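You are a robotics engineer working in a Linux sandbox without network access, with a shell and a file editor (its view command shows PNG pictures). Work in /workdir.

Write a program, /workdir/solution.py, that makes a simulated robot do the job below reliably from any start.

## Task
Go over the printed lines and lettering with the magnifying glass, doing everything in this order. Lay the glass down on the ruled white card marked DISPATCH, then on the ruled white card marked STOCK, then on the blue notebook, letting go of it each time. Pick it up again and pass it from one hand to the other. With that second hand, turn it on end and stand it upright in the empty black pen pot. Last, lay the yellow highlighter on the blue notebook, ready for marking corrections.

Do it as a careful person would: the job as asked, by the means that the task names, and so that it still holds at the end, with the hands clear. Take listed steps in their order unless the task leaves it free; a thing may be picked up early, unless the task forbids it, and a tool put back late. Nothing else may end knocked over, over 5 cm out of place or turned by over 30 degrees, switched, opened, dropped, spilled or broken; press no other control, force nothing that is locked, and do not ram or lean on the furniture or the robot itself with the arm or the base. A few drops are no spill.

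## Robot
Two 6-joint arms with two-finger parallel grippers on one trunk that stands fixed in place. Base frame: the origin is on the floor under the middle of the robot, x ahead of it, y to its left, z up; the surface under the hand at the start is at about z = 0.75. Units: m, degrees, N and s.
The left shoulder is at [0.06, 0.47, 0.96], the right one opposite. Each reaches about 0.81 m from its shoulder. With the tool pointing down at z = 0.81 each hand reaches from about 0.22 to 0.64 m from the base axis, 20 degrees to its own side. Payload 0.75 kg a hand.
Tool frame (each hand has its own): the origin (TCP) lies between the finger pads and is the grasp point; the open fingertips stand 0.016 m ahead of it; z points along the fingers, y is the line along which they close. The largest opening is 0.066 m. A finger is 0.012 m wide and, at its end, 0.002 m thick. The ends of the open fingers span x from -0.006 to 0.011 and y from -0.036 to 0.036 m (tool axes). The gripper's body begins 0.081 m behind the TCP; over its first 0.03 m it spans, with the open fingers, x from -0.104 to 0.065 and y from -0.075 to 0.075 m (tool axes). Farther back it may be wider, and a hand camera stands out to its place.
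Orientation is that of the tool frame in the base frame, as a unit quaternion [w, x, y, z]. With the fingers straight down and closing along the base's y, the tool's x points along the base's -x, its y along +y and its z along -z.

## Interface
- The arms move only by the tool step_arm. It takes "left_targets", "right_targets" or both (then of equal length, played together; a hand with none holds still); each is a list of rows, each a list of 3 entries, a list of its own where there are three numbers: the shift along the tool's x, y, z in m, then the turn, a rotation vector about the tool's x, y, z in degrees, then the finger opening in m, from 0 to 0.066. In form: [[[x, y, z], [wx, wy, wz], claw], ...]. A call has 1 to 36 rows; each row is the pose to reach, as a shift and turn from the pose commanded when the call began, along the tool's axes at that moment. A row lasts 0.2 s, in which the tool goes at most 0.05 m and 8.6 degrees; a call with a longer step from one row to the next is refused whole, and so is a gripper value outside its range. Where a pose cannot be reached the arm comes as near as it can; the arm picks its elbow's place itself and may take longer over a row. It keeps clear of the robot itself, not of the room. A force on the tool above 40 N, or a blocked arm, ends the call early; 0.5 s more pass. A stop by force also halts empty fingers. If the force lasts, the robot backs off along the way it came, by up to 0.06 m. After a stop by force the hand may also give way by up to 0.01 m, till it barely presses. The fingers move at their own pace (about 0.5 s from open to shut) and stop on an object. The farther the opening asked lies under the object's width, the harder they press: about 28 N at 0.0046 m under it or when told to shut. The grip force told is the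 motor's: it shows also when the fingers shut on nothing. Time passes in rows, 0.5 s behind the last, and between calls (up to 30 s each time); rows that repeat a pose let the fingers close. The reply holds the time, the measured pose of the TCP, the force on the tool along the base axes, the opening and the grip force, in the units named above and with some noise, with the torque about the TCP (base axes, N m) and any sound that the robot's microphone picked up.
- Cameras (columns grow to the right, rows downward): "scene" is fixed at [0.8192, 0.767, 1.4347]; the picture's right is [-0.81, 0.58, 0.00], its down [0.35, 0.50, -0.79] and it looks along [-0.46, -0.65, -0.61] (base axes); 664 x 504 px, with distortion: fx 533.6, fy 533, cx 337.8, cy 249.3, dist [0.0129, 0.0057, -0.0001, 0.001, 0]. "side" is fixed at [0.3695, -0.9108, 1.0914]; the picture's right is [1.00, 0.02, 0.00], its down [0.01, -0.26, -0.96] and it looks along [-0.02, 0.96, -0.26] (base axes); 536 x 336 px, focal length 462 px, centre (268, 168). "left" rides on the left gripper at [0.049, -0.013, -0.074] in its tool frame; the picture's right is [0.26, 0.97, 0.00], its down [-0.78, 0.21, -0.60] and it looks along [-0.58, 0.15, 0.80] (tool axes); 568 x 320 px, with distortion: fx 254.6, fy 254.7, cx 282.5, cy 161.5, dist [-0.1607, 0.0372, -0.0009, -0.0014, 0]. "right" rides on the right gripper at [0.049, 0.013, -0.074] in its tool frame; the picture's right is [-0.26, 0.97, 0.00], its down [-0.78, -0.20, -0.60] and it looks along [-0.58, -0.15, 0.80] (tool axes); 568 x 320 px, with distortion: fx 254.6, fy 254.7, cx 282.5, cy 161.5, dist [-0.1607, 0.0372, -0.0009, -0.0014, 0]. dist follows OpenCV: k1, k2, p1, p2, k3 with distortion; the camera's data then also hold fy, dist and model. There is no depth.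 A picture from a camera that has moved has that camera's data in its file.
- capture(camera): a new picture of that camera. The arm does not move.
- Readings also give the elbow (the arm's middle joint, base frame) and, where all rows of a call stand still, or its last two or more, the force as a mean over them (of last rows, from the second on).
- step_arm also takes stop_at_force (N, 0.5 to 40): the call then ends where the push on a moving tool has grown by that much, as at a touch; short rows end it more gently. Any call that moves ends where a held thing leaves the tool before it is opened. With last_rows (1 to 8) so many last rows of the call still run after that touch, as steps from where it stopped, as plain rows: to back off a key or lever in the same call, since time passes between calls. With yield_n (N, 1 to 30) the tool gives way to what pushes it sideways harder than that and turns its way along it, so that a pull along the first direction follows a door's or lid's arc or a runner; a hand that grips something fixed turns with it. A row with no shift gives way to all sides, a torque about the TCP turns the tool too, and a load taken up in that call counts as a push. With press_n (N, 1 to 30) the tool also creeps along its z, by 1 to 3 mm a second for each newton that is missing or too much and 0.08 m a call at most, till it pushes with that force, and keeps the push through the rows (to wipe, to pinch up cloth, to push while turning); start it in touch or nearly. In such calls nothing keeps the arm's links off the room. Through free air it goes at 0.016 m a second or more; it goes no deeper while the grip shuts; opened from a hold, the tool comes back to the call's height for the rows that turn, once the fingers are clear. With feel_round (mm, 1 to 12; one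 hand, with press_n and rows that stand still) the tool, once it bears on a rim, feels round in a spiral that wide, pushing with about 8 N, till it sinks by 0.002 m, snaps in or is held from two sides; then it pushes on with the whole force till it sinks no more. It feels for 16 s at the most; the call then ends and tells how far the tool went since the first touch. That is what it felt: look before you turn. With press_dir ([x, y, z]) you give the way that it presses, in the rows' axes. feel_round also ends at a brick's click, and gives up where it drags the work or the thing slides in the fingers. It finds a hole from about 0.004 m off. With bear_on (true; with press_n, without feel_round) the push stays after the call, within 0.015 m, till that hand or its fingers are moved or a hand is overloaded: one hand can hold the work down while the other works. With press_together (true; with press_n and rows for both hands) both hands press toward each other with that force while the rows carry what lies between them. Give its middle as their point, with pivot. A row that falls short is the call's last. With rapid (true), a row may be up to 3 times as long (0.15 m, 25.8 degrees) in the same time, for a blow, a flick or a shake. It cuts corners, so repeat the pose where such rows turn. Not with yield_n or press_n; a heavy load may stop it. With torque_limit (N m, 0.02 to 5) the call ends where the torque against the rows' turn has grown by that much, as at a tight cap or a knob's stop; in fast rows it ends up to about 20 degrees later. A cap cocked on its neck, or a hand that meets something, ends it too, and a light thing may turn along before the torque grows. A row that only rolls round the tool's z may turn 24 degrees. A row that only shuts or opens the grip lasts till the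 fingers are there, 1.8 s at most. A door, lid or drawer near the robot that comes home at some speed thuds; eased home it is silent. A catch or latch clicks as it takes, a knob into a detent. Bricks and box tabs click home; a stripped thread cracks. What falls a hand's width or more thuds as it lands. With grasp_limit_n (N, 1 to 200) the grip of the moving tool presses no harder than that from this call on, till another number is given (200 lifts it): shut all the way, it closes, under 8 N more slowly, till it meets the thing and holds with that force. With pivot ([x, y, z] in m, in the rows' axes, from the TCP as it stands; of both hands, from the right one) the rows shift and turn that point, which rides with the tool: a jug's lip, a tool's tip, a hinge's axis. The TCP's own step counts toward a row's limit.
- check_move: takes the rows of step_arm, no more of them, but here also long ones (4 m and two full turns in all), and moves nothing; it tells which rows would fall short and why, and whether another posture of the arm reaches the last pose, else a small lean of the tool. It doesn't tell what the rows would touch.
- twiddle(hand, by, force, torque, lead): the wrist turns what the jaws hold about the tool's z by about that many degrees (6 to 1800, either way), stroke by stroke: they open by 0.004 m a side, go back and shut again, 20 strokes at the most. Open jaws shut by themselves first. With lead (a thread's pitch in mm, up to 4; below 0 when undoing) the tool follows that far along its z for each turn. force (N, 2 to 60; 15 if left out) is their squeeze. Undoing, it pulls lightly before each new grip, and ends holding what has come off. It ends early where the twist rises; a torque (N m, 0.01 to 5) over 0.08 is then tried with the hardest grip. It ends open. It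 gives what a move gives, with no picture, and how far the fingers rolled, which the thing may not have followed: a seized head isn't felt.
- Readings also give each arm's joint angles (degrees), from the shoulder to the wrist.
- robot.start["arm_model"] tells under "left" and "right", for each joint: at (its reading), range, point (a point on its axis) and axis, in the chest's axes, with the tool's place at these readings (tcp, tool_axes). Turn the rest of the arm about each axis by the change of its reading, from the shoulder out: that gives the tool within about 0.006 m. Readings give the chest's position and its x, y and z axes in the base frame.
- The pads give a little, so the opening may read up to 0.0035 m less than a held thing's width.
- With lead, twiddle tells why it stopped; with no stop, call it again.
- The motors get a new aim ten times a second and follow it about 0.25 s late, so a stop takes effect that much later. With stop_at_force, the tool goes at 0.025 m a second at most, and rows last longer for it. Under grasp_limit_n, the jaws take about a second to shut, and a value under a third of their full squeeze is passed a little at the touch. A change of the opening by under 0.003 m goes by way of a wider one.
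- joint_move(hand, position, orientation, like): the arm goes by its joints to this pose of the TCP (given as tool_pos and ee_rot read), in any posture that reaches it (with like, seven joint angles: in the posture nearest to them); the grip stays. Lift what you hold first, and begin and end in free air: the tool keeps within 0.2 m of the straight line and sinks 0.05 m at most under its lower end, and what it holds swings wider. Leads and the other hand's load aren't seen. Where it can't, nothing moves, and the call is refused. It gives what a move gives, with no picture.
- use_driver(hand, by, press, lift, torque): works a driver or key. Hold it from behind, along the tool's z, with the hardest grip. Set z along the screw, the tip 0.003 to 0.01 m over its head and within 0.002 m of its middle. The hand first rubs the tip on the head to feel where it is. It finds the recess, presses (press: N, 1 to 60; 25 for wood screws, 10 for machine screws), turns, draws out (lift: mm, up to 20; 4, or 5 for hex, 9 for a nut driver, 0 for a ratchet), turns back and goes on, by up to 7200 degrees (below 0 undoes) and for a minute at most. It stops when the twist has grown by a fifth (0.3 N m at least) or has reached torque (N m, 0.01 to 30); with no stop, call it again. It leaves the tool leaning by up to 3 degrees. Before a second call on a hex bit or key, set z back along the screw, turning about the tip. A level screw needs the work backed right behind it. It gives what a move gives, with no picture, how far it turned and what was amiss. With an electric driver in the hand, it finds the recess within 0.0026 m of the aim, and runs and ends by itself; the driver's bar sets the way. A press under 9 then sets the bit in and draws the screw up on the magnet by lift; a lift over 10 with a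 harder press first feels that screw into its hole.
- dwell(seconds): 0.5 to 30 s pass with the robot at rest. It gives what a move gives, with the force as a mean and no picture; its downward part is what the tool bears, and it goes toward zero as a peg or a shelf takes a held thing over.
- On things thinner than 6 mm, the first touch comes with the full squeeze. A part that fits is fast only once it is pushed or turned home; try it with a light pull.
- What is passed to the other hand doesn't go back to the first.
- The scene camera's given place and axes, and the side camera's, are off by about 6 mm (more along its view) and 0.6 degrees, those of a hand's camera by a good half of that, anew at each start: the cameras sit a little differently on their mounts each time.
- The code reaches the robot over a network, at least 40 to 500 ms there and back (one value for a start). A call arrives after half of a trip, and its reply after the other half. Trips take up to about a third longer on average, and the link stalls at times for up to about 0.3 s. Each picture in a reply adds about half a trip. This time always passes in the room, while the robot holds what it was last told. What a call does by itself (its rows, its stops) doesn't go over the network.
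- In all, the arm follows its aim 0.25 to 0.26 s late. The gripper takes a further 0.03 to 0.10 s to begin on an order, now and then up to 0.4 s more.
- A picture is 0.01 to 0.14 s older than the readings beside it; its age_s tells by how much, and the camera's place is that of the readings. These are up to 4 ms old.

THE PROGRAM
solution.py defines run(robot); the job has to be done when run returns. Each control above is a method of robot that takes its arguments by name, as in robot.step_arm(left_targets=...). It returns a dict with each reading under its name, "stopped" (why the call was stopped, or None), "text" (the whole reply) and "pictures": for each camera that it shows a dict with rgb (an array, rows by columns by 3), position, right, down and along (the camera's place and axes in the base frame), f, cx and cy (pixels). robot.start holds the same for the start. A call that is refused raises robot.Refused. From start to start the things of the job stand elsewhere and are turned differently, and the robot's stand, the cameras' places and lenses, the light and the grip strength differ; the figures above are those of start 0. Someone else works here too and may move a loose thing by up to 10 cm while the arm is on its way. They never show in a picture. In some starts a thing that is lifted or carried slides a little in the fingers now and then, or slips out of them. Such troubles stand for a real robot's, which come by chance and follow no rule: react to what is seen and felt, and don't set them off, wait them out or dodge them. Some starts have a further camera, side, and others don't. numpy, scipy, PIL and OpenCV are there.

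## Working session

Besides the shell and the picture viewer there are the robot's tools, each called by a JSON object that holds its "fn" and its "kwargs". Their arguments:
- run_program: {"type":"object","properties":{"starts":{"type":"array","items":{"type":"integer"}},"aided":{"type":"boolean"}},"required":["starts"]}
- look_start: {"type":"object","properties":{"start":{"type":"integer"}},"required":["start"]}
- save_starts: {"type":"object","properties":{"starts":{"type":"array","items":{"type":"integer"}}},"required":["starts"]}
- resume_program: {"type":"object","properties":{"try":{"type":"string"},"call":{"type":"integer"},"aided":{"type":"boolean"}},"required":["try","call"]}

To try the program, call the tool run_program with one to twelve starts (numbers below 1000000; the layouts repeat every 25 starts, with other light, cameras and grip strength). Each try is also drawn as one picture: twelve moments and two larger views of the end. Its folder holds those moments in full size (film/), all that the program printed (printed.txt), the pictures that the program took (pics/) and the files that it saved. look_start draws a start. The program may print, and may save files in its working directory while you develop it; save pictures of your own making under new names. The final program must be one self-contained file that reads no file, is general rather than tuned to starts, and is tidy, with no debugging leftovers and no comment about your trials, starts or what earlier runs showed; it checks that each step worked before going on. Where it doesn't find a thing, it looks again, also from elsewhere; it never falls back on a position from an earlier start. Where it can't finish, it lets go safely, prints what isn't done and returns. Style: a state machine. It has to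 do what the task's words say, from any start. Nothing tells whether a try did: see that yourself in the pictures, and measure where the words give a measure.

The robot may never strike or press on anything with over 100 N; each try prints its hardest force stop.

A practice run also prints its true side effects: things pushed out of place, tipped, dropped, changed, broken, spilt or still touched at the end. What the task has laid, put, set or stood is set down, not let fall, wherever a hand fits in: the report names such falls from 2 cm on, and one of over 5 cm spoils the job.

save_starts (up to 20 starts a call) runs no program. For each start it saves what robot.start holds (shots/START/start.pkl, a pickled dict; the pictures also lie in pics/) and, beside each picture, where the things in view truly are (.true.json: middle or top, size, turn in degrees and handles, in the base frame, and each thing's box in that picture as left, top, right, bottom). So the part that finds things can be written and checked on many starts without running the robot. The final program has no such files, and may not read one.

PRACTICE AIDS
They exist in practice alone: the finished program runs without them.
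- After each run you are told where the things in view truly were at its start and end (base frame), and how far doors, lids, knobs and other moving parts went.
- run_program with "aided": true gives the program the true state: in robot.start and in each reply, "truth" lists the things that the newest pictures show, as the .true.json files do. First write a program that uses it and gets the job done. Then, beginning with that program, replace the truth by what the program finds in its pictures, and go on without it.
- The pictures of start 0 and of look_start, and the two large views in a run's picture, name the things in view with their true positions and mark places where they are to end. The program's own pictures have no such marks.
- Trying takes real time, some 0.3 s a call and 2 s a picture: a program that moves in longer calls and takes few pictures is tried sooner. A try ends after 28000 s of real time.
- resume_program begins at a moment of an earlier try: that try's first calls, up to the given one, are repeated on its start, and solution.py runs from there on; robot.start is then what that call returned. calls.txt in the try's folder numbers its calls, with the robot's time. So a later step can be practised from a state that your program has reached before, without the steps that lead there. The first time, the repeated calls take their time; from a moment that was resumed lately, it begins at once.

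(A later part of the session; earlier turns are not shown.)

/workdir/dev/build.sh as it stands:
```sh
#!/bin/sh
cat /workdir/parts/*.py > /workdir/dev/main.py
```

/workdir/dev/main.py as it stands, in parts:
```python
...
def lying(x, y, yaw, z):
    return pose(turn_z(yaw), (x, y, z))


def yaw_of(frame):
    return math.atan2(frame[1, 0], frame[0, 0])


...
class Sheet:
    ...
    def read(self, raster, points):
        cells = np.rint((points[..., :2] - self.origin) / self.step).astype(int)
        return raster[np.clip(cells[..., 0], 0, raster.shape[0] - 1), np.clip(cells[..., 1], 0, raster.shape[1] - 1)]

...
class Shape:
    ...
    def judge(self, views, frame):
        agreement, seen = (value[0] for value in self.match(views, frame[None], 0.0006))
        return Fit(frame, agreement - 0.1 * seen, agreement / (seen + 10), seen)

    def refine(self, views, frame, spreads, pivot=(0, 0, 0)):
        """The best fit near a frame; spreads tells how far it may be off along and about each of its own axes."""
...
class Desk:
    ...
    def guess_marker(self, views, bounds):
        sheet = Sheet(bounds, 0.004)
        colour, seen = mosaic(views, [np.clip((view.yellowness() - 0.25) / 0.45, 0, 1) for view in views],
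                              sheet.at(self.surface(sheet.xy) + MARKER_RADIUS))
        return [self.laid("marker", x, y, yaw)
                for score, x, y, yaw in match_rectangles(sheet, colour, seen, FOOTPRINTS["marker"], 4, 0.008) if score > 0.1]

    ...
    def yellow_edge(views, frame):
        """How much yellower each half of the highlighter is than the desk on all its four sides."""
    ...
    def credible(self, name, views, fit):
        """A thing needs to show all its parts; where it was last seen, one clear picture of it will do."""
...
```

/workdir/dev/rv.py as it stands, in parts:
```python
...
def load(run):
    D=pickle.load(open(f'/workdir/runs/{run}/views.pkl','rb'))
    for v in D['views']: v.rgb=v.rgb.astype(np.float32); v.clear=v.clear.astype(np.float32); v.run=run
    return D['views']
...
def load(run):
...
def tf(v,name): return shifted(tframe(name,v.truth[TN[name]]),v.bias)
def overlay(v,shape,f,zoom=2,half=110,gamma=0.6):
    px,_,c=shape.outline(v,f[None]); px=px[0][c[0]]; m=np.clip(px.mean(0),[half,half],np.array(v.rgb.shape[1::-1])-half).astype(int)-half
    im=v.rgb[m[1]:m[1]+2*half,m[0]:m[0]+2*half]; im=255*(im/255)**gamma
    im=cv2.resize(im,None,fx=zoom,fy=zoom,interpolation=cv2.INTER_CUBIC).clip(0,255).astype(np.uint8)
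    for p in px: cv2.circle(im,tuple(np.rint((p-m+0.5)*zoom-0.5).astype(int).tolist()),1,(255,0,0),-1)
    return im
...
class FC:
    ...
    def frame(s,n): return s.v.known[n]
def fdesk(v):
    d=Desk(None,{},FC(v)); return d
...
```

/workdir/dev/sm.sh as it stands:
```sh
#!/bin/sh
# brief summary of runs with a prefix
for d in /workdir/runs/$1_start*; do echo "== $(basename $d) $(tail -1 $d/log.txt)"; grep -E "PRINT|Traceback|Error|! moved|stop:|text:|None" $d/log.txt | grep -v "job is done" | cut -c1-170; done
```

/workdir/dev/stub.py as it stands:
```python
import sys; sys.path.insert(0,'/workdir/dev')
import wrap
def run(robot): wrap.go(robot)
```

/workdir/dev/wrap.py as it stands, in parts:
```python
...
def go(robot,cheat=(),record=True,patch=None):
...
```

```bash
cd /workdir; cat > dev/slips2.py <<'E'
import glob,re,sys
for d in sorted(sum([glob.glob(f'/workdir/runs/{p}*_start*') for p in sys.argv[1:]],[])):
    try: L=open(d+'/texts.txt').read().split('\n')
    except: continue
    out=[]; prev={'left':.066,'right':.066}; S={'left':[],'right':[]}
    for l in L:
        for s in prev:
            m=re.search(s+r'_grip_width: ([\d.-]+) \| '+s+r'_gripper_force: ([\d.-]+)',l)
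            if m and ' capture ' not in l[:14]: S[s].append((int(l.split()[0]),float(m.group(1)),float(m.group(2))))
    for s in S:
        for a,b,c in zip(S[s],S[s][1:],S[s][2:]):
            if a[1]>0.04 and 0.005<b[1]<0.025: out.append((b[0],f'{s[0]}{b[1]*1000:.1f}:{b[2]:.0f}>{c[2]:.0f}'+('*' if c[1]<0.003 else '')))
    print(d.split('/')[-1],' '.join(x for _,x in sorted(out)))
E
python dev/slips2.py 012 015 016 017 018
```

```text
012_start0 l16.7:27>26 l17.0:25>25 l17.3:28>28 r16.7:26>26 l12.8:28>28 r14.7:28>28
012_start1 l17.0:31>26* l16.5:31>25* l17.1:33>33 l16.9:33>33 l17.2:32>33 r16.4:32>32 l13.0:34>31
015_start1 l15.9:33>33 l16.6:30>30 l17.0:29>30 r16.5:31>31 l12.9:33>31 r14.7:29>29
015_start2 l16.9:30>30 l16.9:30>30 l17.1:30>30 r16.2:31>32 l12.6:33>33 r14.6:29>29
015_start3 l16.9:30>30 l16.8:30>31 l16.5:30>31 r16.0:32>31 r16.3:31>32 l13.4:32>30 r14.4:29>29
015_start4 l17.0:28>28 l17.1:31>32 l16.4:29>29 r16.3:29>29 l13.0:28>26 r14.8:28>27
015_start5 l17.1:33>34 l16.9:30>30 l17.4:33>33 r16.4:32>32 l13.0:33>33 r14.9:33>33
015_start6 l16.5:31>30 l16.2:32>31 l16.6:30>30 r16.1:31>31 l12.9:33>33 r14.7:29>30
016_start10 l16.9:30>30 l16.5:31>30 l16.5:31>30 r16.9:30>30 l12.9:33>31 r14.5:31>30
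016_start11 l16.7:26>26 l16.0:26>27 l17.1:28>28 r16.7:27>27 l12.7:28>28 r14.6:25>25
016_start12 l16.3:31>31 l16.7:30>30 l16.3:30>30 r16.6:30>30 l12.2:33>33 r14.5:31>31
016_start13 l16.8:29>29 l16.6:26>27 l16.8:26>27 r17.1:26>26 l12.1:29>30 r14.7:29>29
016_start14 l16.3:30>30 l16.2:32>31 l16.9:29>30 r16.3:32>32 l13.9:31>27 r14.6:31>31
016_start15 l17.0:25>24 l16.9:24>24 l16.5:25>25 r16.3:25>26 l13.4:27>25 r14.8:26>27
016_start7 l16.5:27>27 l16.6:28>27 l16.7:26>26 r16.1:26>26 l12.4:26>27 r15.0:28>29
016_start8 l16.8:30>30 l16.8:31>31 l16.8:30>30 r16.4:31>31 l12.3:31>30 r14.7:30>30
016_start9 l16.9:22>21 l16.7:22>22 l17.3:24>24 r16.5:23>22 l13.3:24>24
017_start10 l17.1:33>33 l17.4:34>34 l16.8:30>30 r17.0:33>33 l12.6:29>29 r14.8:29>29
017_start16 l17.0:23>24 l16.6:21>17* l17.0:20>21 r17.8:23>23 r16.7:22>21 l12.3:20>21 r14.9:23>23
017_start17 l17.3:22>22 l17.3:22>22 l17.7:21>22 r16.7:19>20 l12.7:22>22 r14.7:22>23
017_start19 l16.8:28>28 l17.0:31>31 l17.4:31>31 r16.4:30>30 l12.5:28>28
017_start20 l17.2:33>33 l16.9:30>30 l16.9:33>34 r16.6:32>31 l12.4:33>32 r14.8:33>33
017_start9 l16.7:22>22 l17.2:24>24 l17.1:24>24 r16.6:22>22 l12.6:22>22 r14.7:24>24
018_start19 l17.0:28>28 l17.0:31>24* l17.2:31>24* l16.9:31>22* l16.9:31>23* l16.8:28>28 l17.8:31>31 r16.6:29>29 l12.2:28>29 r14.7:31>31
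018_start21 l16.8:30>26* l16.3:32>31 l16.8:30>30 l17.5:33>33 r16.7:31>30 l11.9:31>30 r14.7:30>29
018_start22 l15.9:33>33 l16.3:30>30 l17.1:33>33 r16.6:31>30 l12.4:30>30 r14.9:30>30
018_start23 l16.3:31>32 l16.8:31>31 l16.3:31>31 r16.5:30>30 l12.7:30>29 r14.5:33>33
018_start24 l17.0:31>30 l16.8:30>30 l17.0:32>33 r16.5:31>31 l12.3:30>30 r14.4:33>33
```

```bash
cd /workdir; cat > solution.py <<'E'
import numpy as np
from scipy.spatial.transform import Rotation
def run(robot):
    r=robot.start
    def show(r):
        t=[t for t in r.get('truth',[]) if t['name']=='magnifying glass']
        print(r['left_tool_pos'],r['left_grip_width'],r['left_gripper_force'],r['stopped'] if 'stopped' in r else '',[(x['centre'],x['tilt'],x['yaw']) for x in t])
    w,x,y,z=r['left_ee_rot']; R=Rotation.from_quat((x,y,z,w)).as_matrix()
    show(robot.capture(camera='left'))
    for k in range(8):
        robot.step_arm(left_targets=[[(R.T@(0,0,0.01)).tolist(),[0,0,0],0.0]])
        r=robot.capture(camera='left'); show(r)
        if r['left_grip_width']<0.003: break
E
```

```text
(no output)
```

{"fn": "resume_program", "kwargs": {"try": "018_start19", "call": 84, "aided": true}}

```text
start 19: the program crashed; ended at 183 s after 1 calls; force stops 0; side effects: magnifier is still touched; picture: runs/019_start19/film.png
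truly, at the start (base frame, m): magnifying glass middle [0.32, 0.153, 0.759], turned -3.0 degrees; dispatch card middle [0.507, 0.225, 0.75], turned -172.0 degrees; index card middle [0.277, 0.356, 0.75], turned -86.0 degrees; notebook middle [0.369, -0.095, 0.756], turned -100.0 degrees; pen pot middle [0.555, 0.457, 0.799], turned -61.0 degrees; highlighter middle [0.337, -0.278, 0.758], turned 168.0 degrees; letter scale tare button middle [0.529, -0.02, 0.769], slid to -0.0 (shut 0.0, open 0.002); letter scale middle [0.615, 0.035, 0.759], turned -90.0 degrees
truly, at the end (base frame, m): magnifying glass middle [0.489, 0.229, 0.759], turned 15.0 degrees; dispatch card middle [0.507, 0.22, 0.75], turned -172.0 degrees; index card middle [0.277, 0.356, 0.75], turned -86.0 degrees; notebook middle [0.369, -0.095, 0.756], turned -100.0 degrees; pen pot middle [0.555, 0.457, 0.799], turned -61.0 degrees; highlighter middle [0.337, -0.278, 0.758], turned 168.0 degrees; strip of staples middle [0.697, 0.223, 0.753], turned -90.0 degrees; strip of staples middle [0.702, 0.196, 0.753], turned -90.0 degrees; open staple box middle [0.705, 0.21, 0.755], turned -90.0 degrees; letter scale middle [0.615, 0.035, 0.759], turned -90.0 degrees; strip of staples middle [0.711, 0.223, 0.753], turned -90.0 degrees; letter scale tare button middle [0.529, -0.02, 0.769], slid to -0.0 (shut 0.0, open 0.002); ink pad middle [0.835, 0.13, 0.758], turned -90.0 degrees; rubber stamp middle [0.785, 0.015, 0.789], turned -78.0 degrees
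truly, parts that move: letter scale tare button slides from 0 (shut) to 2 (open) mm: -0 at the start, -0 to -0 on the way, -0 at the end; second socket switch turns from -7 (shut) to 7 (open) degrees: 7 at the start, 7 to 7 on the way, 7 at the end; socket switch turns from -7 (shut) to 7 (open) degrees: -7 at the start, -7 to -7 on the way, -7 at the end
Traceback (most recent call last):
  File "solution.py", line 9, in run
    show(robot.capture(camera='left'))
    ~~~~^^^^^^^^^^^^^^^^^^^^^^^^^^^^^^
  File "solution.py", line 7, in show
    print(r['left_tool_pos'],r['left_grip_width'],r['left_gripper_force'],r['stopped'] if 'stopped' in r else '',[(x['centre'],x['tilt'],x['yaw']) for x in t])
          ~^^^^^^^^^^^^^^^^^
KeyError: 'left_tool_pos'
```

```bash
cd /workdir; cat > solution.py <<'E'
import numpy as np
from scipy.spatial.transform import Rotation
def run(robot):
    r=robot.start
    def show(r):
        t=[t for t in robot.capture(camera='left').get('truth',[]) if t['name']=='magnifying glass']
        print(r['left_tool_pos'],r['left_grip_width'],r['left_gripper_force'],r.get('stopped'),[(x['centre'],x['tilt'],x['yaw']) for x in t])
    w,x,y,z=r['left_ee_rot']; R=Rotation.from_quat((x,y,z,w)).as_matrix()
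    show(r)
    for k in range(9):
        r=robot.step_arm(left_targets=[[(R.T@(0,0,0.01)).tolist(),[0,0,0],0.0]]); show(r)
        if r['left_grip_width']<0.003: break
E
```

```text
(no output)
```

{"fn": "resume_program", "kwargs": {"try": "018_start19", "call": 84, "aided": true}}

```text
start 19: the program ran to its end; ended at 192 s after 19 calls; force stops 0; side effects: magnifier is still touched; picture: runs/020_start19/film.png
truly, at the start (base frame, m): magnifying glass middle [0.32, 0.153, 0.759], turned -3.0 degrees; dispatch card middle [0.507, 0.225, 0.75], turned -172.0 degrees; index card middle [0.277, 0.356, 0.75], turned -86.0 degrees; notebook middle [0.369, -0.095, 0.756], turned -100.0 degrees; pen pot middle [0.555, 0.457, 0.799], turned -61.0 degrees; highlighter middle [0.337, -0.278, 0.758], turned 168.0 degrees; letter scale tare button middle [0.529, -0.02, 0.769], slid to -0.0 (shut 0.0, open 0.002); letter scale middle [0.615, 0.035, 0.759], turned -90.0 degrees
truly, at the end (base frame, m): magnifying glass middle [0.485, 0.231, 0.828], turned 14.0 degrees; dispatch card middle [0.507, 0.22, 0.75], turned -172.0 degrees; index card middle [0.277, 0.356, 0.75], turned -86.0 degrees; notebook middle [0.369, -0.095, 0.756], turned -100.0 degrees; pen pot middle [0.555, 0.457, 0.799], turned -61.0 degrees; highlighter middle [0.337, -0.278, 0.758], turned 168.0 degrees; strip of staples middle [0.697, 0.223, 0.753], turned -90.0 degrees; strip of staples middle [0.702, 0.196, 0.753], turned -90.0 degrees; open staple box middle [0.705, 0.21, 0.755], turned -90.0 degrees; letter scale middle [0.615, 0.035, 0.759], turned -90.0 degrees; strip of staples middle [0.711, 0.223, 0.753], turned -90.0 degrees; letter scale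 tare button middle [0.529, -0.02, 0.769], slid to -0.0 (shut 0.0, open 0.002); ink pad middle [0.835, 0.13, 0.758], turned -90.0 degrees; rubber stamp middle [0.785, 0.015, 0.789], turned -78.0 degrees
truly, parts that move: letter scale tare button slides from 0 (shut) to 2 (open) mm: -0 at the start, -0 to -0 on the way, -0 at the end
[0.4805, 0.2265, 0.7727] 0.017 31.2 None [([0.489, 0.229, 0.759], 0, 15.0)]
[0.4792, 0.2279, 0.7727] 0.017 31.1 None [([0.487, 0.23, 0.759], 1, 15.0)]
[0.4765, 0.2301, 0.7735] 0.017 30.7 None [([0.484, 0.232, 0.76], 2, 15.0)]
[0.4758, 0.2302, 0.7839] 0.017 30.5 None [([0.484, 0.232, 0.771], 2, 15.0)]
[0.4757, 0.2302, 0.7931] 0.017 30.9 None [([0.484, 0.232, 0.78], 2, 14.0)]
[0.475, 0.2306, 0.8015] 0.017 30.5 None [([0.483, 0.233, 0.788], 2, 14.0)]
[0.4753, 0.2302, 0.8105] 0.017 31.3 None [([0.484, 0.232, 0.797], 2, 14.0)]
[0.4752, 0.2299, 0.8215] 0.017 30.8 None [([0.484, 0.232, 0.808], 2, 14.0)]
[0.4753, 0.2295, 0.8318] 0.017 31.1 None [([0.484, 0.231, 0.818], 2, 14.0)]
[0.4759, 0.2288, 0.8411] 0.017 30.5 None [([0.485, 0.231, 0.827], 2, 14.0)]
```

```bash
cd /workdir; awk '$1>=83 && $1<=86' runs/018_start19/trace.txt | cut -c1-200; cat > solution.py <<'E'
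import numpy as np
from scipy.spatial.transform import Rotation
def run(robot):
    r=robot.start
    def show(r):
        t=[t for t in robot.capture(camera='left').get('truth',[]) if t['name']=='magnifying glass']
        print(r['left_tool_pos'],r['left_grip_width'],r['left_gripper_force'],r.get('stopped'),[(x['centre'],x['tilt'],x['yaw']) for x in t])
    w,x,y,z=r['left_ee_rot']; R=Rotation.from_quat((x,y,z,w)).as_matrix()
    for k in range(4):
        r=robot.step_arm(left_targets=[[(R.T@(0,0,0.014*i)).tolist(),[0,0,0],0.0] for i in range(1,6)]); show(r)
        if r['left_grip_width']<0.003: break
        robot.step_arm(left_targets=[[(R.T@(0,0,-0.007*i)).tolist(),[0,0,0],0.0] for i in range(1,11)])
        robot.step_arm(left_targets=[[[0,0,0],[0,0,0],0.03]]*4)
        robot.step_arm(left_targets=[[[0,0,0],[0,0,0],c] for c in (0.02,0.01,0,0)])
E
```

```text
83 left 2 cmd [484.  224.5 777.6] lag [ 2.1 -0.7  2.7] [-0.2 -0.1  0.1] q [ 38.6  36.4  98.  -35.6  38.1  78.7] qc [-0.1 -0.2 -0.3  0.   0.1 -0.1] w 0.0501
85 left 5 cmd [483.1 225.3 847.6] lag [ 7.2 -5.8 21.1] [-1.8 -2.3  0. ] q [ 38.5  30.   97.  -29.4  46.8  70.7] qc [ 0.  -2.1 -0.7 -0.3 -0.1  0.3] w 0.0001
```

{"fn": "resume_program", "kwargs": {"try": "018_start19", "call": 84, "aided": true}}

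```text
start 19: the program ran to its end; ended at 215 s after 20 calls; force stops 0; side effects: magnifier is still touched; picture: runs/021_start19/film.png
truly, at the start (base frame, m): magnifying glass middle [0.32, 0.153, 0.759], turned -3.0 degrees; dispatch card middle [0.507, 0.225, 0.75], turned -172.0 degrees; index card middle [0.277, 0.356, 0.75], turned -86.0 degrees; notebook middle [0.369, -0.095, 0.756], turned -100.0 degrees; pen pot middle [0.555, 0.457, 0.799], turned -61.0 degrees; highlighter middle [0.337, -0.278, 0.758], turned 168.0 degrees; letter scale tare button middle [0.529, -0.02, 0.769], slid to -0.0 (shut 0.0, open 0.002); letter scale middle [0.615, 0.035, 0.759], turned -90.0 degrees
truly, at the end (base frame, m): magnifying glass middle [0.49, 0.228, 0.759], turned 15.0 degrees; dispatch card middle [0.504, 0.222, 0.75], turned -172.0 degrees; index card middle [0.277, 0.356, 0.75], turned -86.0 degrees; notebook middle [0.369, -0.095, 0.756], turned -100.0 degrees; pen pot middle [0.555, 0.457, 0.799], turned -61.0 degrees; highlighter middle [0.337, -0.278, 0.758], turned 168.0 degrees; strip of staples middle [0.697, 0.223, 0.753], turned -90.0 degrees; strip of staples middle [0.702, 0.196, 0.753], turned -90.0 degrees; open staple box middle [0.705, 0.21, 0.755], turned -90.0 degrees; letter scale middle [0.615, 0.035, 0.759], turned -90.0 degrees; strip of staples middle [0.711, 0.223, 0.753], turned -90.0 degrees; letter scale tare button middle [0.529, -0.02, 0.769], slid to -0.0 (shut 0.0, open 0.002); ink pad middle [0.835, 0.13, 0.758], turned -90.0 degrees; rubber stamp middle [0.785, 0.015, 0.789], turned -78.0 degrees
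truly, parts that move: letter scale tare button slides from 0 (shut) to 2 (open) mm: -0 at the start, -0 to -0 on the way, -0 at the end
[0.4744, 0.2308, 0.8227] 0.017 30.9 None [([0.483, 0.232, 0.81], 2, 14.0)]
[0.4755, 0.2306, 0.8216] 0.017 30.8 None [([0.484, 0.233, 0.807], 2, 14.0)]
[0.4759, 0.2325, 0.8231] 0.0165 30.9 None [([0.484, 0.234, 0.808], 2, 14.0)]
[0.475, 0.2321, 0.8225] 0.0168 23.3 None [([0.482, 0.234, 0.808], 2, 15.0)]
```

```bash
cd /workdir; cat > solution.py <<'E'
import sys; sys.path.insert(0,'/workdir/dev')
import wrap
def patch(job,spy):
    job.done=4; job.passed=True; job.desk.glass_in_pot=True; job.desk.frames['pot']=wrap.lying(0.555,0.457,0,0.75)
def run(robot): wrap.go(robot,patch=patch)
E
```

```text
(no output)
```

{"fn": "resume_program", "kwargs": {"try": "017_start19", "call": 192, "aided": true}}

```text
start 19: the program ran to its end; ended at 515 s after 64 calls; force stops 0; side effects: none; picture: runs/022_start19/film.png
truly, at the start (base frame, m): magnifying glass middle [0.32, 0.153, 0.759], turned -3.0 degrees; dispatch card middle [0.507, 0.225, 0.75], turned -172.0 degrees; index card middle [0.277, 0.356, 0.75], turned -86.0 degrees; notebook middle [0.369, -0.095, 0.756], turned -100.0 degrees; pen pot middle [0.555, 0.457, 0.799], turned -61.0 degrees; highlighter middle [0.337, -0.278, 0.758], turned 168.0 degrees; letter scale tare button middle [0.529, -0.02, 0.769], slid to -0.0 (shut 0.0, open 0.002); letter scale middle [0.615, 0.035, 0.759], turned -90.0 degrees
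truly, at the end (base frame, m): magnifying glass middle [0.533, 0.469, 0.841], turned 138.0 degrees; dispatch card middle [0.505, 0.227, 0.75], turned -172.0 degrees; index card middle [0.277, 0.356, 0.75], turned -86.0 degrees; notebook middle [0.367, -0.102, 0.756], turned -99.0 degrees; pen pot middle [0.554, 0.458, 0.799], turned -61.0 degrees; highlighter middle [0.364, -0.1, 0.771], turned 165.0 degrees
truly, parts that move: letter scale tare button slides from 0 (shut) to 2 (open) mm: -0 at the start, -0 to -0 on the way, -0 at the end; second socket switch turns from -7 (shut) to 7 (open) degrees: 7 at the start, 7 to 7 on the way, 7 at the end; socket switch turns from -7 (shut) to 7 (open) degrees: -7 at the start, -7 to -7 on the way, -7 at the end
The job is done.
```

```bash
cd /workdir; grep -v "look " runs/022_start19/log.txt | cut -c1-220
```

```text
survey done=4 call=0 t=363 cpu=1
   find pot [561.9 450.2 749.2] err [ 7.9 -7.8 -0.8  0. ] 
   find glass None err None ([0.533, 0.469, 0.841], 90)
   find marker [ 326.2 -186.4  760.2] err [ 0.2 -4.4  2.2  0.1] ([0.326, -0.182, 0.758], 72)
   cal dispatch [ 5.  -7.3  0.1 -0.8] stock [ 7.  -4.9  0.1 -1.2] notebook [ 1.  -8.2  6.3 -0.3] tab 0.7498 [-0.2 -0.4  0.2  2.6 -2.5 -0. ] [-0.8 -0.1 -0.4  0.4  2.  -1.5]
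locate done=4 call=27 t=426 cpu=56
   find marker [ 327.9 -186.2  759.1] err [ 1.9 -4.2  1.1  0. ] ([0.326, -0.182, 0.758], 72)
choose_grip done=4 call=30 t=462 cpu=59
   grip right [  -0.    0. -100.] -1 ['notebook']
grasp done=4 call=30 t=462 cpu=59
   find marker [ 329.2 -187.2  758.1] err [ 3.2 -5.2  0.1 -0. ] ([0.326, -0.182, 0.758], 72)
   lower right 60.7/4 46.3/5 29.9/6 13.8/5 10.9/18 10.9/8 err [ 1.7  0.9 10.9] 0.4 q [ 47  27 111   0  40  61]
   lower right 10.5/11 10.9/2 err [ 0.5  0.8 10.9] 0.8 q [ 46  25 114   0  38  60]
   lower right 5.1/5 -0.1/4 err [-1.1 -0.8 -0.1] 0.1 q [ 45  26 117   0  36  59]
   claw right 0.05 -> 0.0146
carry done=4 call=48 t=490 cpu=62
   ! moved notebook [0.369, -0.095, 0.756] -100.0 -> [0.367, -0.102, 0.756] -99.0
   find pot [561.8 449.7 749.5] err [ 7.8 -8.3 -0.5  0. ] 
lay done=4 call=51 t=492 cpu=65
   lower right 56.5/6 40.4/6 24.1/5 8.7/5 -0.3/6 err [-1.2 -1.2 -0.3] 0.5 q [51 39 87  0 53 66]
   claw right 0.0146 -> 0.0208
check_laid done=4 call=60 t=508 cpu=66
   find marker [ 366.6 -104.6  771.2] err [ 2.6 -4.6  0.2 -0.1] ([0.364, -0.1, 0.771], 90)
finish done=5 call=62 t=510 cpu=68
   find marker [ 362.8 -102.3  770.9] err [-1.2 -2.3 -0.1 -1. ] ([0.364, -0.1, 0.771], 90)
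PRINT The job is done.
end call 64 t 515.0 cpu 71
```

```bash
cd /workdir; sh dev/build.sh; cp dev/main.py solution.py; cp dev/main.py dev/fallback1.py
```

```text
(no output)
```

{"fn": "run_program", "kwargs": {"starts": [103,107,115]}}

```text
start 103: the program ran to its end; ended at 477 s after 234 calls; force stops 0; side effects: none; picture: runs/023_start103/film.png
truly, at the start (base frame, m): magnifying glass middle [0.482, 0.025, 0.759], turned 87.0 degrees; dispatch card middle [0.6, 0.096, 0.75], turned -174.0 degrees; index card middle [0.425, 0.189, 0.75], turned 157.0 degrees; notebook middle [0.44, -0.17, 0.756], turned -90.0 degrees; pen pot middle [0.615, 0.352, 0.799], turned -60.0 degrees; highlighter middle [0.322, -0.33, 0.758], turned 137.0 degrees; letter scale tare button middle [0.579, -0.12, 0.769], slid to -0.0 (shut 0.0, open 0.002); letter scale middle [0.665, -0.065, 0.759], turned -90.0 degrees
truly, at the end (base frame, m): magnifying glass middle [0.626, 0.331, 0.841], turned -47.0 degrees; dispatch card middle [0.599, 0.099, 0.75], turned -175.0 degrees; index card middle [0.425, 0.189, 0.75], turned 157.0 degrees; notebook middle [0.44, -0.17, 0.756], turned -90.0 degrees; pen pot middle [0.614, 0.352, 0.799], turned -60.0 degrees; highlighter middle [0.436, -0.173, 0.771], turned -180.0 degrees
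truly, parts that move: letter scale tare button slides from 0 (shut) to 2 (open) mm: -0 at the start, -0 to -0 on the way, -0 at the end
The job is done.

start 107: the program ran to its end; ended at 436 s after 229 calls; force stops 0; side effects: none; picture: runs/023_start107/film.png
truly, at the start (base frame, m): magnifying glass middle [0.314, 0.091, 0.759], turned -2.0 degrees; dispatch card middle [0.534, 0.174, 0.75], turned -98.0 degrees; index card middle [0.438, 0.296, 0.75], turned 94.0 degrees; notebook middle [0.359, -0.157, 0.756], turned 89.0 degrees; pen pot middle [0.599, 0.43, 0.799], turned 126.0 degrees; highlighter middle [0.347, -0.3, 0.758], turned 47.0 degrees; letter scale tare button middle [0.529, -0.07, 0.769], slid to -0.0 (shut 0.0, open 0.002); letter scale middle [0.615, -0.015, 0.759], turned -90.0 degrees
truly, at the end (base frame, m): magnifying glass middle [0.576, 0.439, 0.842], turned 152.0 degrees; dispatch card middle [0.532, 0.176, 0.75], turned -98.0 degrees; index card middle [0.438, 0.296, 0.75], turned 94.0 degrees; notebook middle [0.359, -0.161, 0.756], turned 89.0 degrees; pen pot middle [0.598, 0.43, 0.799], turned 125.0 degrees; highlighter middle [0.353, -0.159, 0.771], turned 14.0 degrees
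truly, parts that move: letter scale tare button slides from 0 (shut) to 2 (open) mm: -0 at the start, -0 to -0 on the way, -0 at the end
Setback: the left hand closed to 0.000 m, which is not the glass
The job is done.

start 115: the program ran to its end; ended at 612 s after 274 calls; force stops 0; side effects: none; picture: runs/023_start115/film.png
truly, at the start (base frame, m): magnifying glass middle [0.279, 0.083, 0.759], turned 142.0 degrees; dispatch card middle [0.498, 0.31, 0.75], turned 95.0 degrees; index card middle [0.299, 0.29, 0.75], turned 1.0 degrees; notebook middle [0.305, -0.118, 0.756], turned 87.0 degrees; pen pot middle [0.614, 0.284, 0.799], turned 93.0 degrees; highlighter middle [0.278, -0.316, 0.758], turned -51.0 degrees; letter scale tare button middle [0.479, -0.07, 0.769], slid to -0.0 (shut 0.0, open 0.002); letter scale middle [0.565, -0.015, 0.759], turned -90.0 degrees; strip of staples middle [0.647, 0.173, 0.753], turned -90.0 degrees; strip of staples middle [0.661, 0.173, 0.753], turned -90.0 degrees; letter tray middle [0.635, -0.25, 0.782], turned -90.0 degrees; open staple box middle [0.655, 0.16, 0.755], turned -90.0 degrees; strip of staples middle [0.652, 0.146, 0.753], turned -90.0 degrees
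truly, at the end (base frame, m): magnifying glass middle [0.6, 0.302, 0.841], turned 141.0 degrees; dispatch card middle [0.498, 0.31, 0.75], turned 95.0 degrees; index card middle [0.299, 0.29, 0.75], turned 0.0 degrees; notebook middle [0.305, -0.117, 0.756], turned 87.0 degrees; pen pot middle [0.614, 0.284, 0.799], turned 94.0 degrees; highlighter middle [0.308, -0.116, 0.771], turned 0.0 degrees
truly, parts that move: letter scale tare button slides from 0 (shut) to 2 (open) mm: -0 at the start, -0 to -0 on the way, -0 at the end; second socket switch turns from -7 (shut) to 7 (open) degrees: 7 at the start, 7 to 7 on the way, 7 at the end
Setback: the marker has not been found yet
Setback: the marker has not been found yet
The job is done.
```

View /workdir/runs/023_start115/film.png

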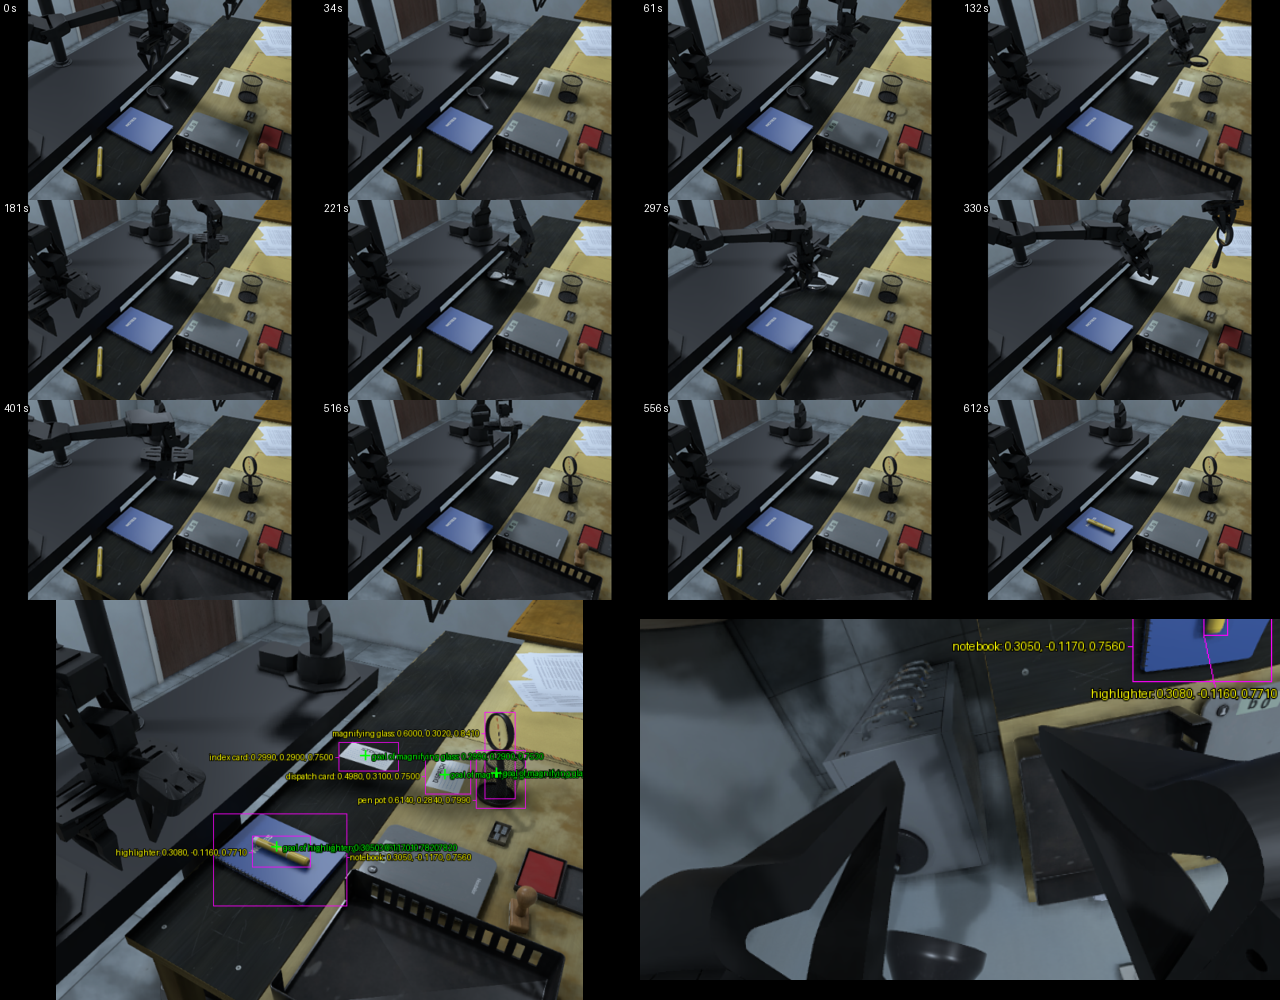

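```bash
cd /workdir; ls runs/023_start115 runs/023_start115/pics | head -100 | tr '\n' ' '
```

```text
runs/023_start115: calls.txt film film.png pics printed.txt solution.py  runs/023_start115/pics: 000_left.json 000_left.png 000_right.json 000_right.png 000_scene.json 000_scene.png 000_side.json 000_side.png 001_scene.json 001_scene.png 007_right.json 007_right.png 010_right.json 010_right.png 012_right.json 012_right.png 015_right.json 015_right.png 018_right.json 018_right.png 022_left.json 022_left.png 025_left.json 025_left.png 027_left.json 027_left.png 030_left.json 030_left.png 032_left.json 032_left.png 035_left.json 035_left.png 036_scene.json 036_scene.png 039_left.json 039_left.png 044_left.json 044_left.png 062_left.json 062_left.png 063_scene.json 063_scene.png 076_left.json 076_left.png 080_left.json 080_left.png 096_left.json 096_left.png 097_scene.json 097_scene.png 109_left.json 109_left.png 113_left.json 113_left.png 125_left.json 125_left.png 126_scene.json 126_scene.png 139_left.json 139_left.png 143_right.json 143_right.png 144_scene.json 144_scene.png 148_right.json 148_right.png 161_scene.json 161_scene.png 166_left.json 166_left.png 167_right.json 167_right.png 177_scene.json 177_scene.png 180_left.json 180_left.png 181_right.json 181_right.png 182_scene.json 182_scene.png 186_left.json 186_left.png 187_right.json 187_right.png 188_scene.json 188_scene.png 196_left.json 196_left.png 197_right.json 197_right.png 198_scene.json 
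```

```bash
cd /workdir; cp dev/stub.py solution.py
```

```text
(no output)
```

{"fn": "run_program", "kwargs": {"starts": [115,107,126,127,128,129], "aided": true}}

```text
start 115: the program ran to its end; ended at 602 s after 271 calls; force stops 0; side effects: none; picture: runs/024_start115/film.png
truly, at the start (base frame, m): magnifying glass middle [0.279, 0.083, 0.759], turned 142.0 degrees; dispatch card middle [0.498, 0.31, 0.75], turned 95.0 degrees; index card middle [0.299, 0.29, 0.75], turned 1.0 degrees; notebook middle [0.305, -0.118, 0.756], turned 87.0 degrees; pen pot middle [0.614, 0.284, 0.799], turned 93.0 degrees; highlighter middle [0.278, -0.316, 0.758], turned -51.0 degrees; letter scale tare button middle [0.479, -0.07, 0.769], slid to -0.0 (shut 0.0, open 0.002); letter scale middle [0.565, -0.015, 0.759], turned -90.0 degrees; strip of staples middle [0.647, 0.173, 0.753], turned -90.0 degrees; strip of staples middle [0.661, 0.173, 0.753], turned -90.0 degrees; letter tray middle [0.635, -0.25, 0.782], turned -90.0 degrees; open staple box middle [0.655, 0.16, 0.755], turned -90.0 degrees; strip of staples middle [0.652, 0.146, 0.753], turned -90.0 degrees
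truly, at the end (base frame, m): magnifying glass middle [0.595, 0.299, 0.841], turned 141.0 degrees; dispatch card middle [0.498, 0.31, 0.75], turned 95.0 degrees; index card middle [0.299, 0.289, 0.75], turned 0.0 degrees; notebook middle [0.305, -0.118, 0.756], turned 87.0 degrees; pen pot middle [0.613, 0.285, 0.799], turned 94.0 degrees; highlighter middle [0.311, -0.117, 0.771], turned 0.0 degrees
truly, parts that move: letter scale tare button slides from 0 (shut) to 2 (open) mm: -0 at the start, -0 to -0 on the way, -0 at the end; second socket switch turns from -7 (shut) to 7 (open) degrees: 7 at the start, 7 to 7 on the way, 7 at the end
Setback: the marker has not been found yet
Setback: the marker has not been found yet
The job is done.

start 107: the program ran to its end; ended at 413 s after 217 calls; force stops 0; side effects: none; picture: runs/024_start107/film.png
truly, at the start (base frame, m): magnifying glass middle [0.314, 0.091, 0.759], turned -2.0 degrees; dispatch card middle [0.534, 0.174, 0.75], turned -98.0 degrees; index card middle [0.438, 0.296, 0.75], turned 94.0 degrees; notebook middle [0.359, -0.157, 0.756], turned 89.0 degrees; pen pot middle [0.599, 0.43, 0.799], turned 126.0 degrees; highlighter middle [0.347, -0.3, 0.758], turned 47.0 degrees; letter scale tare button middle [0.529, -0.07, 0.769], slid to -0.0 (shut 0.0, open 0.002); letter scale middle [0.615, -0.015, 0.759], turned -90.0 degrees
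truly, at the end (base frame, m): magnifying glass middle [0.619, 0.419, 0.842], turned -36.0 degrees; dispatch card middle [0.534, 0.174, 0.75], turned -98.0 degrees; index card middle [0.438, 0.296, 0.75], turned 94.0 degrees; notebook middle [0.358, -0.157, 0.756], turned 89.0 degrees; pen pot middle [0.599, 0.43, 0.799], turned 126.0 degrees; highlighter middle [0.352, -0.156, 0.771], turned 15.0 degrees
truly, parts that move: letter scale tare button slides from 0 (shut) to 2 (open) mm: -0 at the start, -0 to -0 on the way, -0 at the end
The job is done.

start 126: the program ran to its end; ended at 439 s after 218 calls; force stops 0; side effects: none; picture: runs/024_start126/film.png
truly, at the start (base frame, m): magnifying glass middle [0.379, 0.069, 0.759], turned 157.0 degrees; dispatch card middle [0.611, 0.241, 0.75], turned -4.0 degrees; index card middle [0.353, 0.302, 0.75], turned 174.0 degrees; notebook middle [0.422, -0.148, 0.756], turned 90.0 degrees; pen pot middle [0.604, 0.383, 0.799], turned -23.0 degrees; highlighter middle [0.323, -0.314, 0.758], turned 61.0 degrees; letter scale tare button middle [0.579, -0.07, 0.769], slid to -0.0 (shut 0.0, open 0.002); letter scale middle [0.665, -0.015, 0.759], turned -90.0 degrees
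truly, at the end (base frame, m): magnifying glass middle [0.619, 0.366, 0.842], turned -41.0 degrees; dispatch card middle [0.611, 0.241, 0.75], turned -4.0 degrees; index card middle [0.353, 0.302, 0.75], turned 174.0 degrees; notebook middle [0.424, -0.143, 0.756], turned 89.0 degrees; pen pot middle [0.604, 0.383, 0.799], turned -23.0 degrees; highlighter middle [0.416, -0.143, 0.771], turned 15.0 degrees
truly, parts that move: letter scale tare button slides from 0 (shut) to 2 (open) mm: -0 at the start, -0 to -0 on the way, -0 at the end
The job is done.

start 127: the program ran to its end; ended at 468 s after 237 calls; force stops 0; side effects: none; picture: runs/024_start127/film.png
truly, at the start (base frame, m): magnifying glass middle [0.284, 0.016, 0.759], turned 97.0 degrees; dispatch card middle [0.435, 0.212, 0.75], turned 98.0 degrees; index card middle [0.293, 0.185, 0.75], turned -170.0 degrees; notebook middle [0.369, -0.183, 0.756], turned 91.0 degrees; pen pot middle [0.61, 0.146, 0.799], turned -35.0 degrees; highlighter middle [0.365, -0.314, 0.758], turned -21.0 degrees; letter scale tare button middle [0.529, -0.12, 0.769], slid to -0.0 (shut 0.0, open 0.002); letter scale middle [0.615, -0.065, 0.759], turned -90.0 degrees
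truly, at the end (base frame, m): magnifying glass middle [0.619, 0.123, 0.842], turned -56.0 degrees; dispatch card middle [0.429, 0.21, 0.75], turned 100.0 degrees; index card middle [0.293, 0.185, 0.75], turned -170.0 degrees; notebook middle [0.369, -0.183, 0.756], turned 91.0 degrees; pen pot middle [0.61, 0.145, 0.799], turned -35.0 degrees; highlighter middle [0.373, -0.178, 0.771], turned 1.0 degrees
truly, parts that move: letter scale tare button slides from 0 (shut) to 2 (open) mm: -0 at the start, -0 to -0 on the way, -0 at the end
Setback: the glass is no longer seen where it was
The job is done.

start 128: the program ran to its end; ended at 461 s after 237 calls; force stops 0; side effects: none; picture: runs/024_start128/film.png
truly, at the start (base frame, m): magnifying glass middle [0.482, 0.025, 0.759], turned 87.0 degrees; dispatch card middle [0.6, 0.096, 0.75], turned -174.0 degrees; index card middle [0.425, 0.189, 0.75], turned 157.0 degrees; notebook middle [0.44, -0.17, 0.756], turned -90.0 degrees; pen pot middle [0.615, 0.352, 0.799], turned -60.0 degrees; highlighter middle [0.322, -0.33, 0.758], turned 137.0 degrees; letter scale tare button middle [0.579, -0.12, 0.769], slid to -0.0 (shut 0.0, open 0.002); letter scale middle [0.665, -0.065, 0.759], turned -90.0 degrees
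truly, at the end (base frame, m): magnifying glass middle [0.594, 0.363, 0.842], turned 140.0 degrees; dispatch card middle [0.6, 0.096, 0.75], turned -174.0 degrees; index card middle [0.424, 0.191, 0.75], turned 157.0 degrees; notebook middle [0.439, -0.17, 0.756], turned -90.0 degrees; pen pot middle [0.615, 0.352, 0.799], turned -60.0 degrees; highlighter middle [0.431, -0.175, 0.771], turned -180.0 degrees
truly, parts that move: letter scale tare button slides from 0 (shut) to 2 (open) mm: -0 at the start, -0 to -0 on the way, -0 at the end
The job is done.

start 129: the program ran to its end; ended at 421 s after 215 calls; force stops 0; side effects: none; picture: runs/024_start129/film.png
truly, at the start (base frame, m): magnifying glass middle [0.362, 0.077, 0.759], turned -127.0 degrees; dispatch card middle [0.512, 0.209, 0.75], turned 92.0 degrees; index card middle [0.295, 0.253, 0.75], turned -162.0 degrees; notebook middle [0.32, -0.15, 0.756], turned 85.0 degrees; pen pot middle [0.675, 0.399, 0.799], turned 45.0 degrees; highlighter middle [0.311, -0.308, 0.758], turned 124.0 degrees; letter scale tare button middle [0.529, -0.07, 0.769], slid to -0.0 (shut 0.0, open 0.002); letter scale middle [0.615, -0.015, 0.759], turned -90.0 degrees
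truly, at the end (base frame, m): magnifying glass middle [0.654, 0.41, 0.842], turned 152.0 degrees; dispatch card middle [0.514, 0.209, 0.75], turned 91.0 degrees; index card middle [0.295, 0.253, 0.75], turned -162.0 degrees; notebook middle [0.32, -0.15, 0.756], turned 85.0 degrees; pen pot middle [0.674, 0.4, 0.799], turned 45.0 degrees; highlighter middle [0.322, -0.147, 0.771], turned -180.0 degrees
truly, parts that move: letter scale tare button slides from 0 (shut) to 2 (open) mm: -0 at the start, -0 to -0 on the way, -0 at the end
The job is done.
```

```bash
cd /workdir; sh dev/sm.sh 024
```

```text
== 024_start107 end call 217 t 412.6 cpu 123
== 024_start115 end call 271 t 601.6 cpu 217
   find marker None err None ([0.278, -0.316, 0.758], 0)
PRINT Setback: the marker has not been found yet
   find glass None err None ([0.595, 0.299, 0.841], 91)
   find marker None err None ([0.278, -0.316, 0.758], 0)
PRINT Setback: the marker has not been found yet
   find glass None err None ([0.595, 0.299, 0.841], 91)
   find marker None err None ([0.311, -0.117, 0.771], 0)
== 024_start126 end call 218 t 438.8 cpu 117
   ! moved notebook [0.421, -0.147, 0.756] 90.0 -> [0.424, -0.143, 0.756] 89.0
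== 024_start127 end call 237 t 467.1 cpu 124
   find glass None err None ([0.363, 0.025, 0.759], 0)
PRINT Setback: the glass is no longer seen where it was
   ! moved dispatch card [0.435, 0.212, 0.75] 98.0 -> [0.429, 0.21, 0.75] 100.0
== 024_start128 end call 237 t 461.1 cpu 132
== 024_start129 end call 215 t 420.3 cpu 127
   ! moved envelope button [0.884, 0.62, 0.753] -91.0 -> [0.923, 0.62, 0.758] -91.0
```

```bash
cd /workdir/dev; cat > t17.py <<'E'
from rv import *
V=load('024_start115'); S=[]
for v in V:
    if v.state!='survey': break
    S.append(v)
v=S[-1]; d=fdesk(v); t=tf(v,'marker'); print(t[:3,3]*1000)
for g in d.guess_marker(S,DESK)+[t]:
    f=SHAPES['marker'].refine(S,g,SPREADS['marker']); print(g[:3,3]*1000,f.frame[:3,3]*1000,np.degrees(yaw_of(f.frame)),np.array(f[1:]),d.yellow_edge(S,f.frame),d.credible('marker',S,f))
ims=[]
for v in S:
    j=SHAPES['marker'].judge([v],f.frame); 
    if j.seen>5: print(v.camera,np.array(j[1:]),np.array(SHAPES['marker'].refine([v],t,SPREADS['marker'])[1:])); ims.append(overlay(v,SHAPES['marker'],f.frame,2,90))
show(ims,'a',4)
E
python t17.py; grep -n "envelope" ../runs/024_start129/log.txt; grep -B3 -A3 "moved envelope" ../runs/024_start129/log.txt | cut -c1-150
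```

```text
[ 280.21 -318.51  757.25]
[ 280.21 -318.51  757.25] [ 279.57 -318.42  759.74] -51.25549738488629 [125.09   0.55 266.59] 0.4250468173995614 True
scene [13.4   0.31 50.  ] [33.77  0.65 50.  ]
right [27.42  0.63 40.03] [32.08  0.7  42.  ]
right [36.33  0.69 50.  ] [36.08  0.68 50.  ]
right [34.06  0.65 50.  ] [34.21  0.65 50.  ]
left [-0.81  0.02 12.88] [ 8.53  0.42 13.88]
left [ 1.16  0.11 13.69] [ 9.74  0.46 14.  ]
scene [13.53  0.31 50.  ] [33.74  0.65 50.  ]
108:   ! moved envelope button [0.884, 0.62, 0.753] -91.0 -> [0.923, 0.62, 0.758] -91.0
   held prior tip [ 2.4 -2.8  1.9] ring [1.7 0.2 1.9] tilt 90 | fit tip [ 0.8 -4.1 -2.7] ring [ 0.7 -1.2 -2.7] tilt 90 w 0.0121
stand done=3 call=157 t=325 cpu=108
   lower left 76.2/4 64.5/3 54.3/3 48.7/5 34.9/5 20.0/6 4.9/5 -1.3/3 err [-0.4 -2.5 -1.3] 0.8 q [   0   31   73 -151  -47  137]
   ! moved envelope button [0.884, 0.62, 0.753] -91.0 -> [0.923, 0.62, 0.758] -91.0
   look 39 left 
   look 40 right 
   look 41 scene 
```

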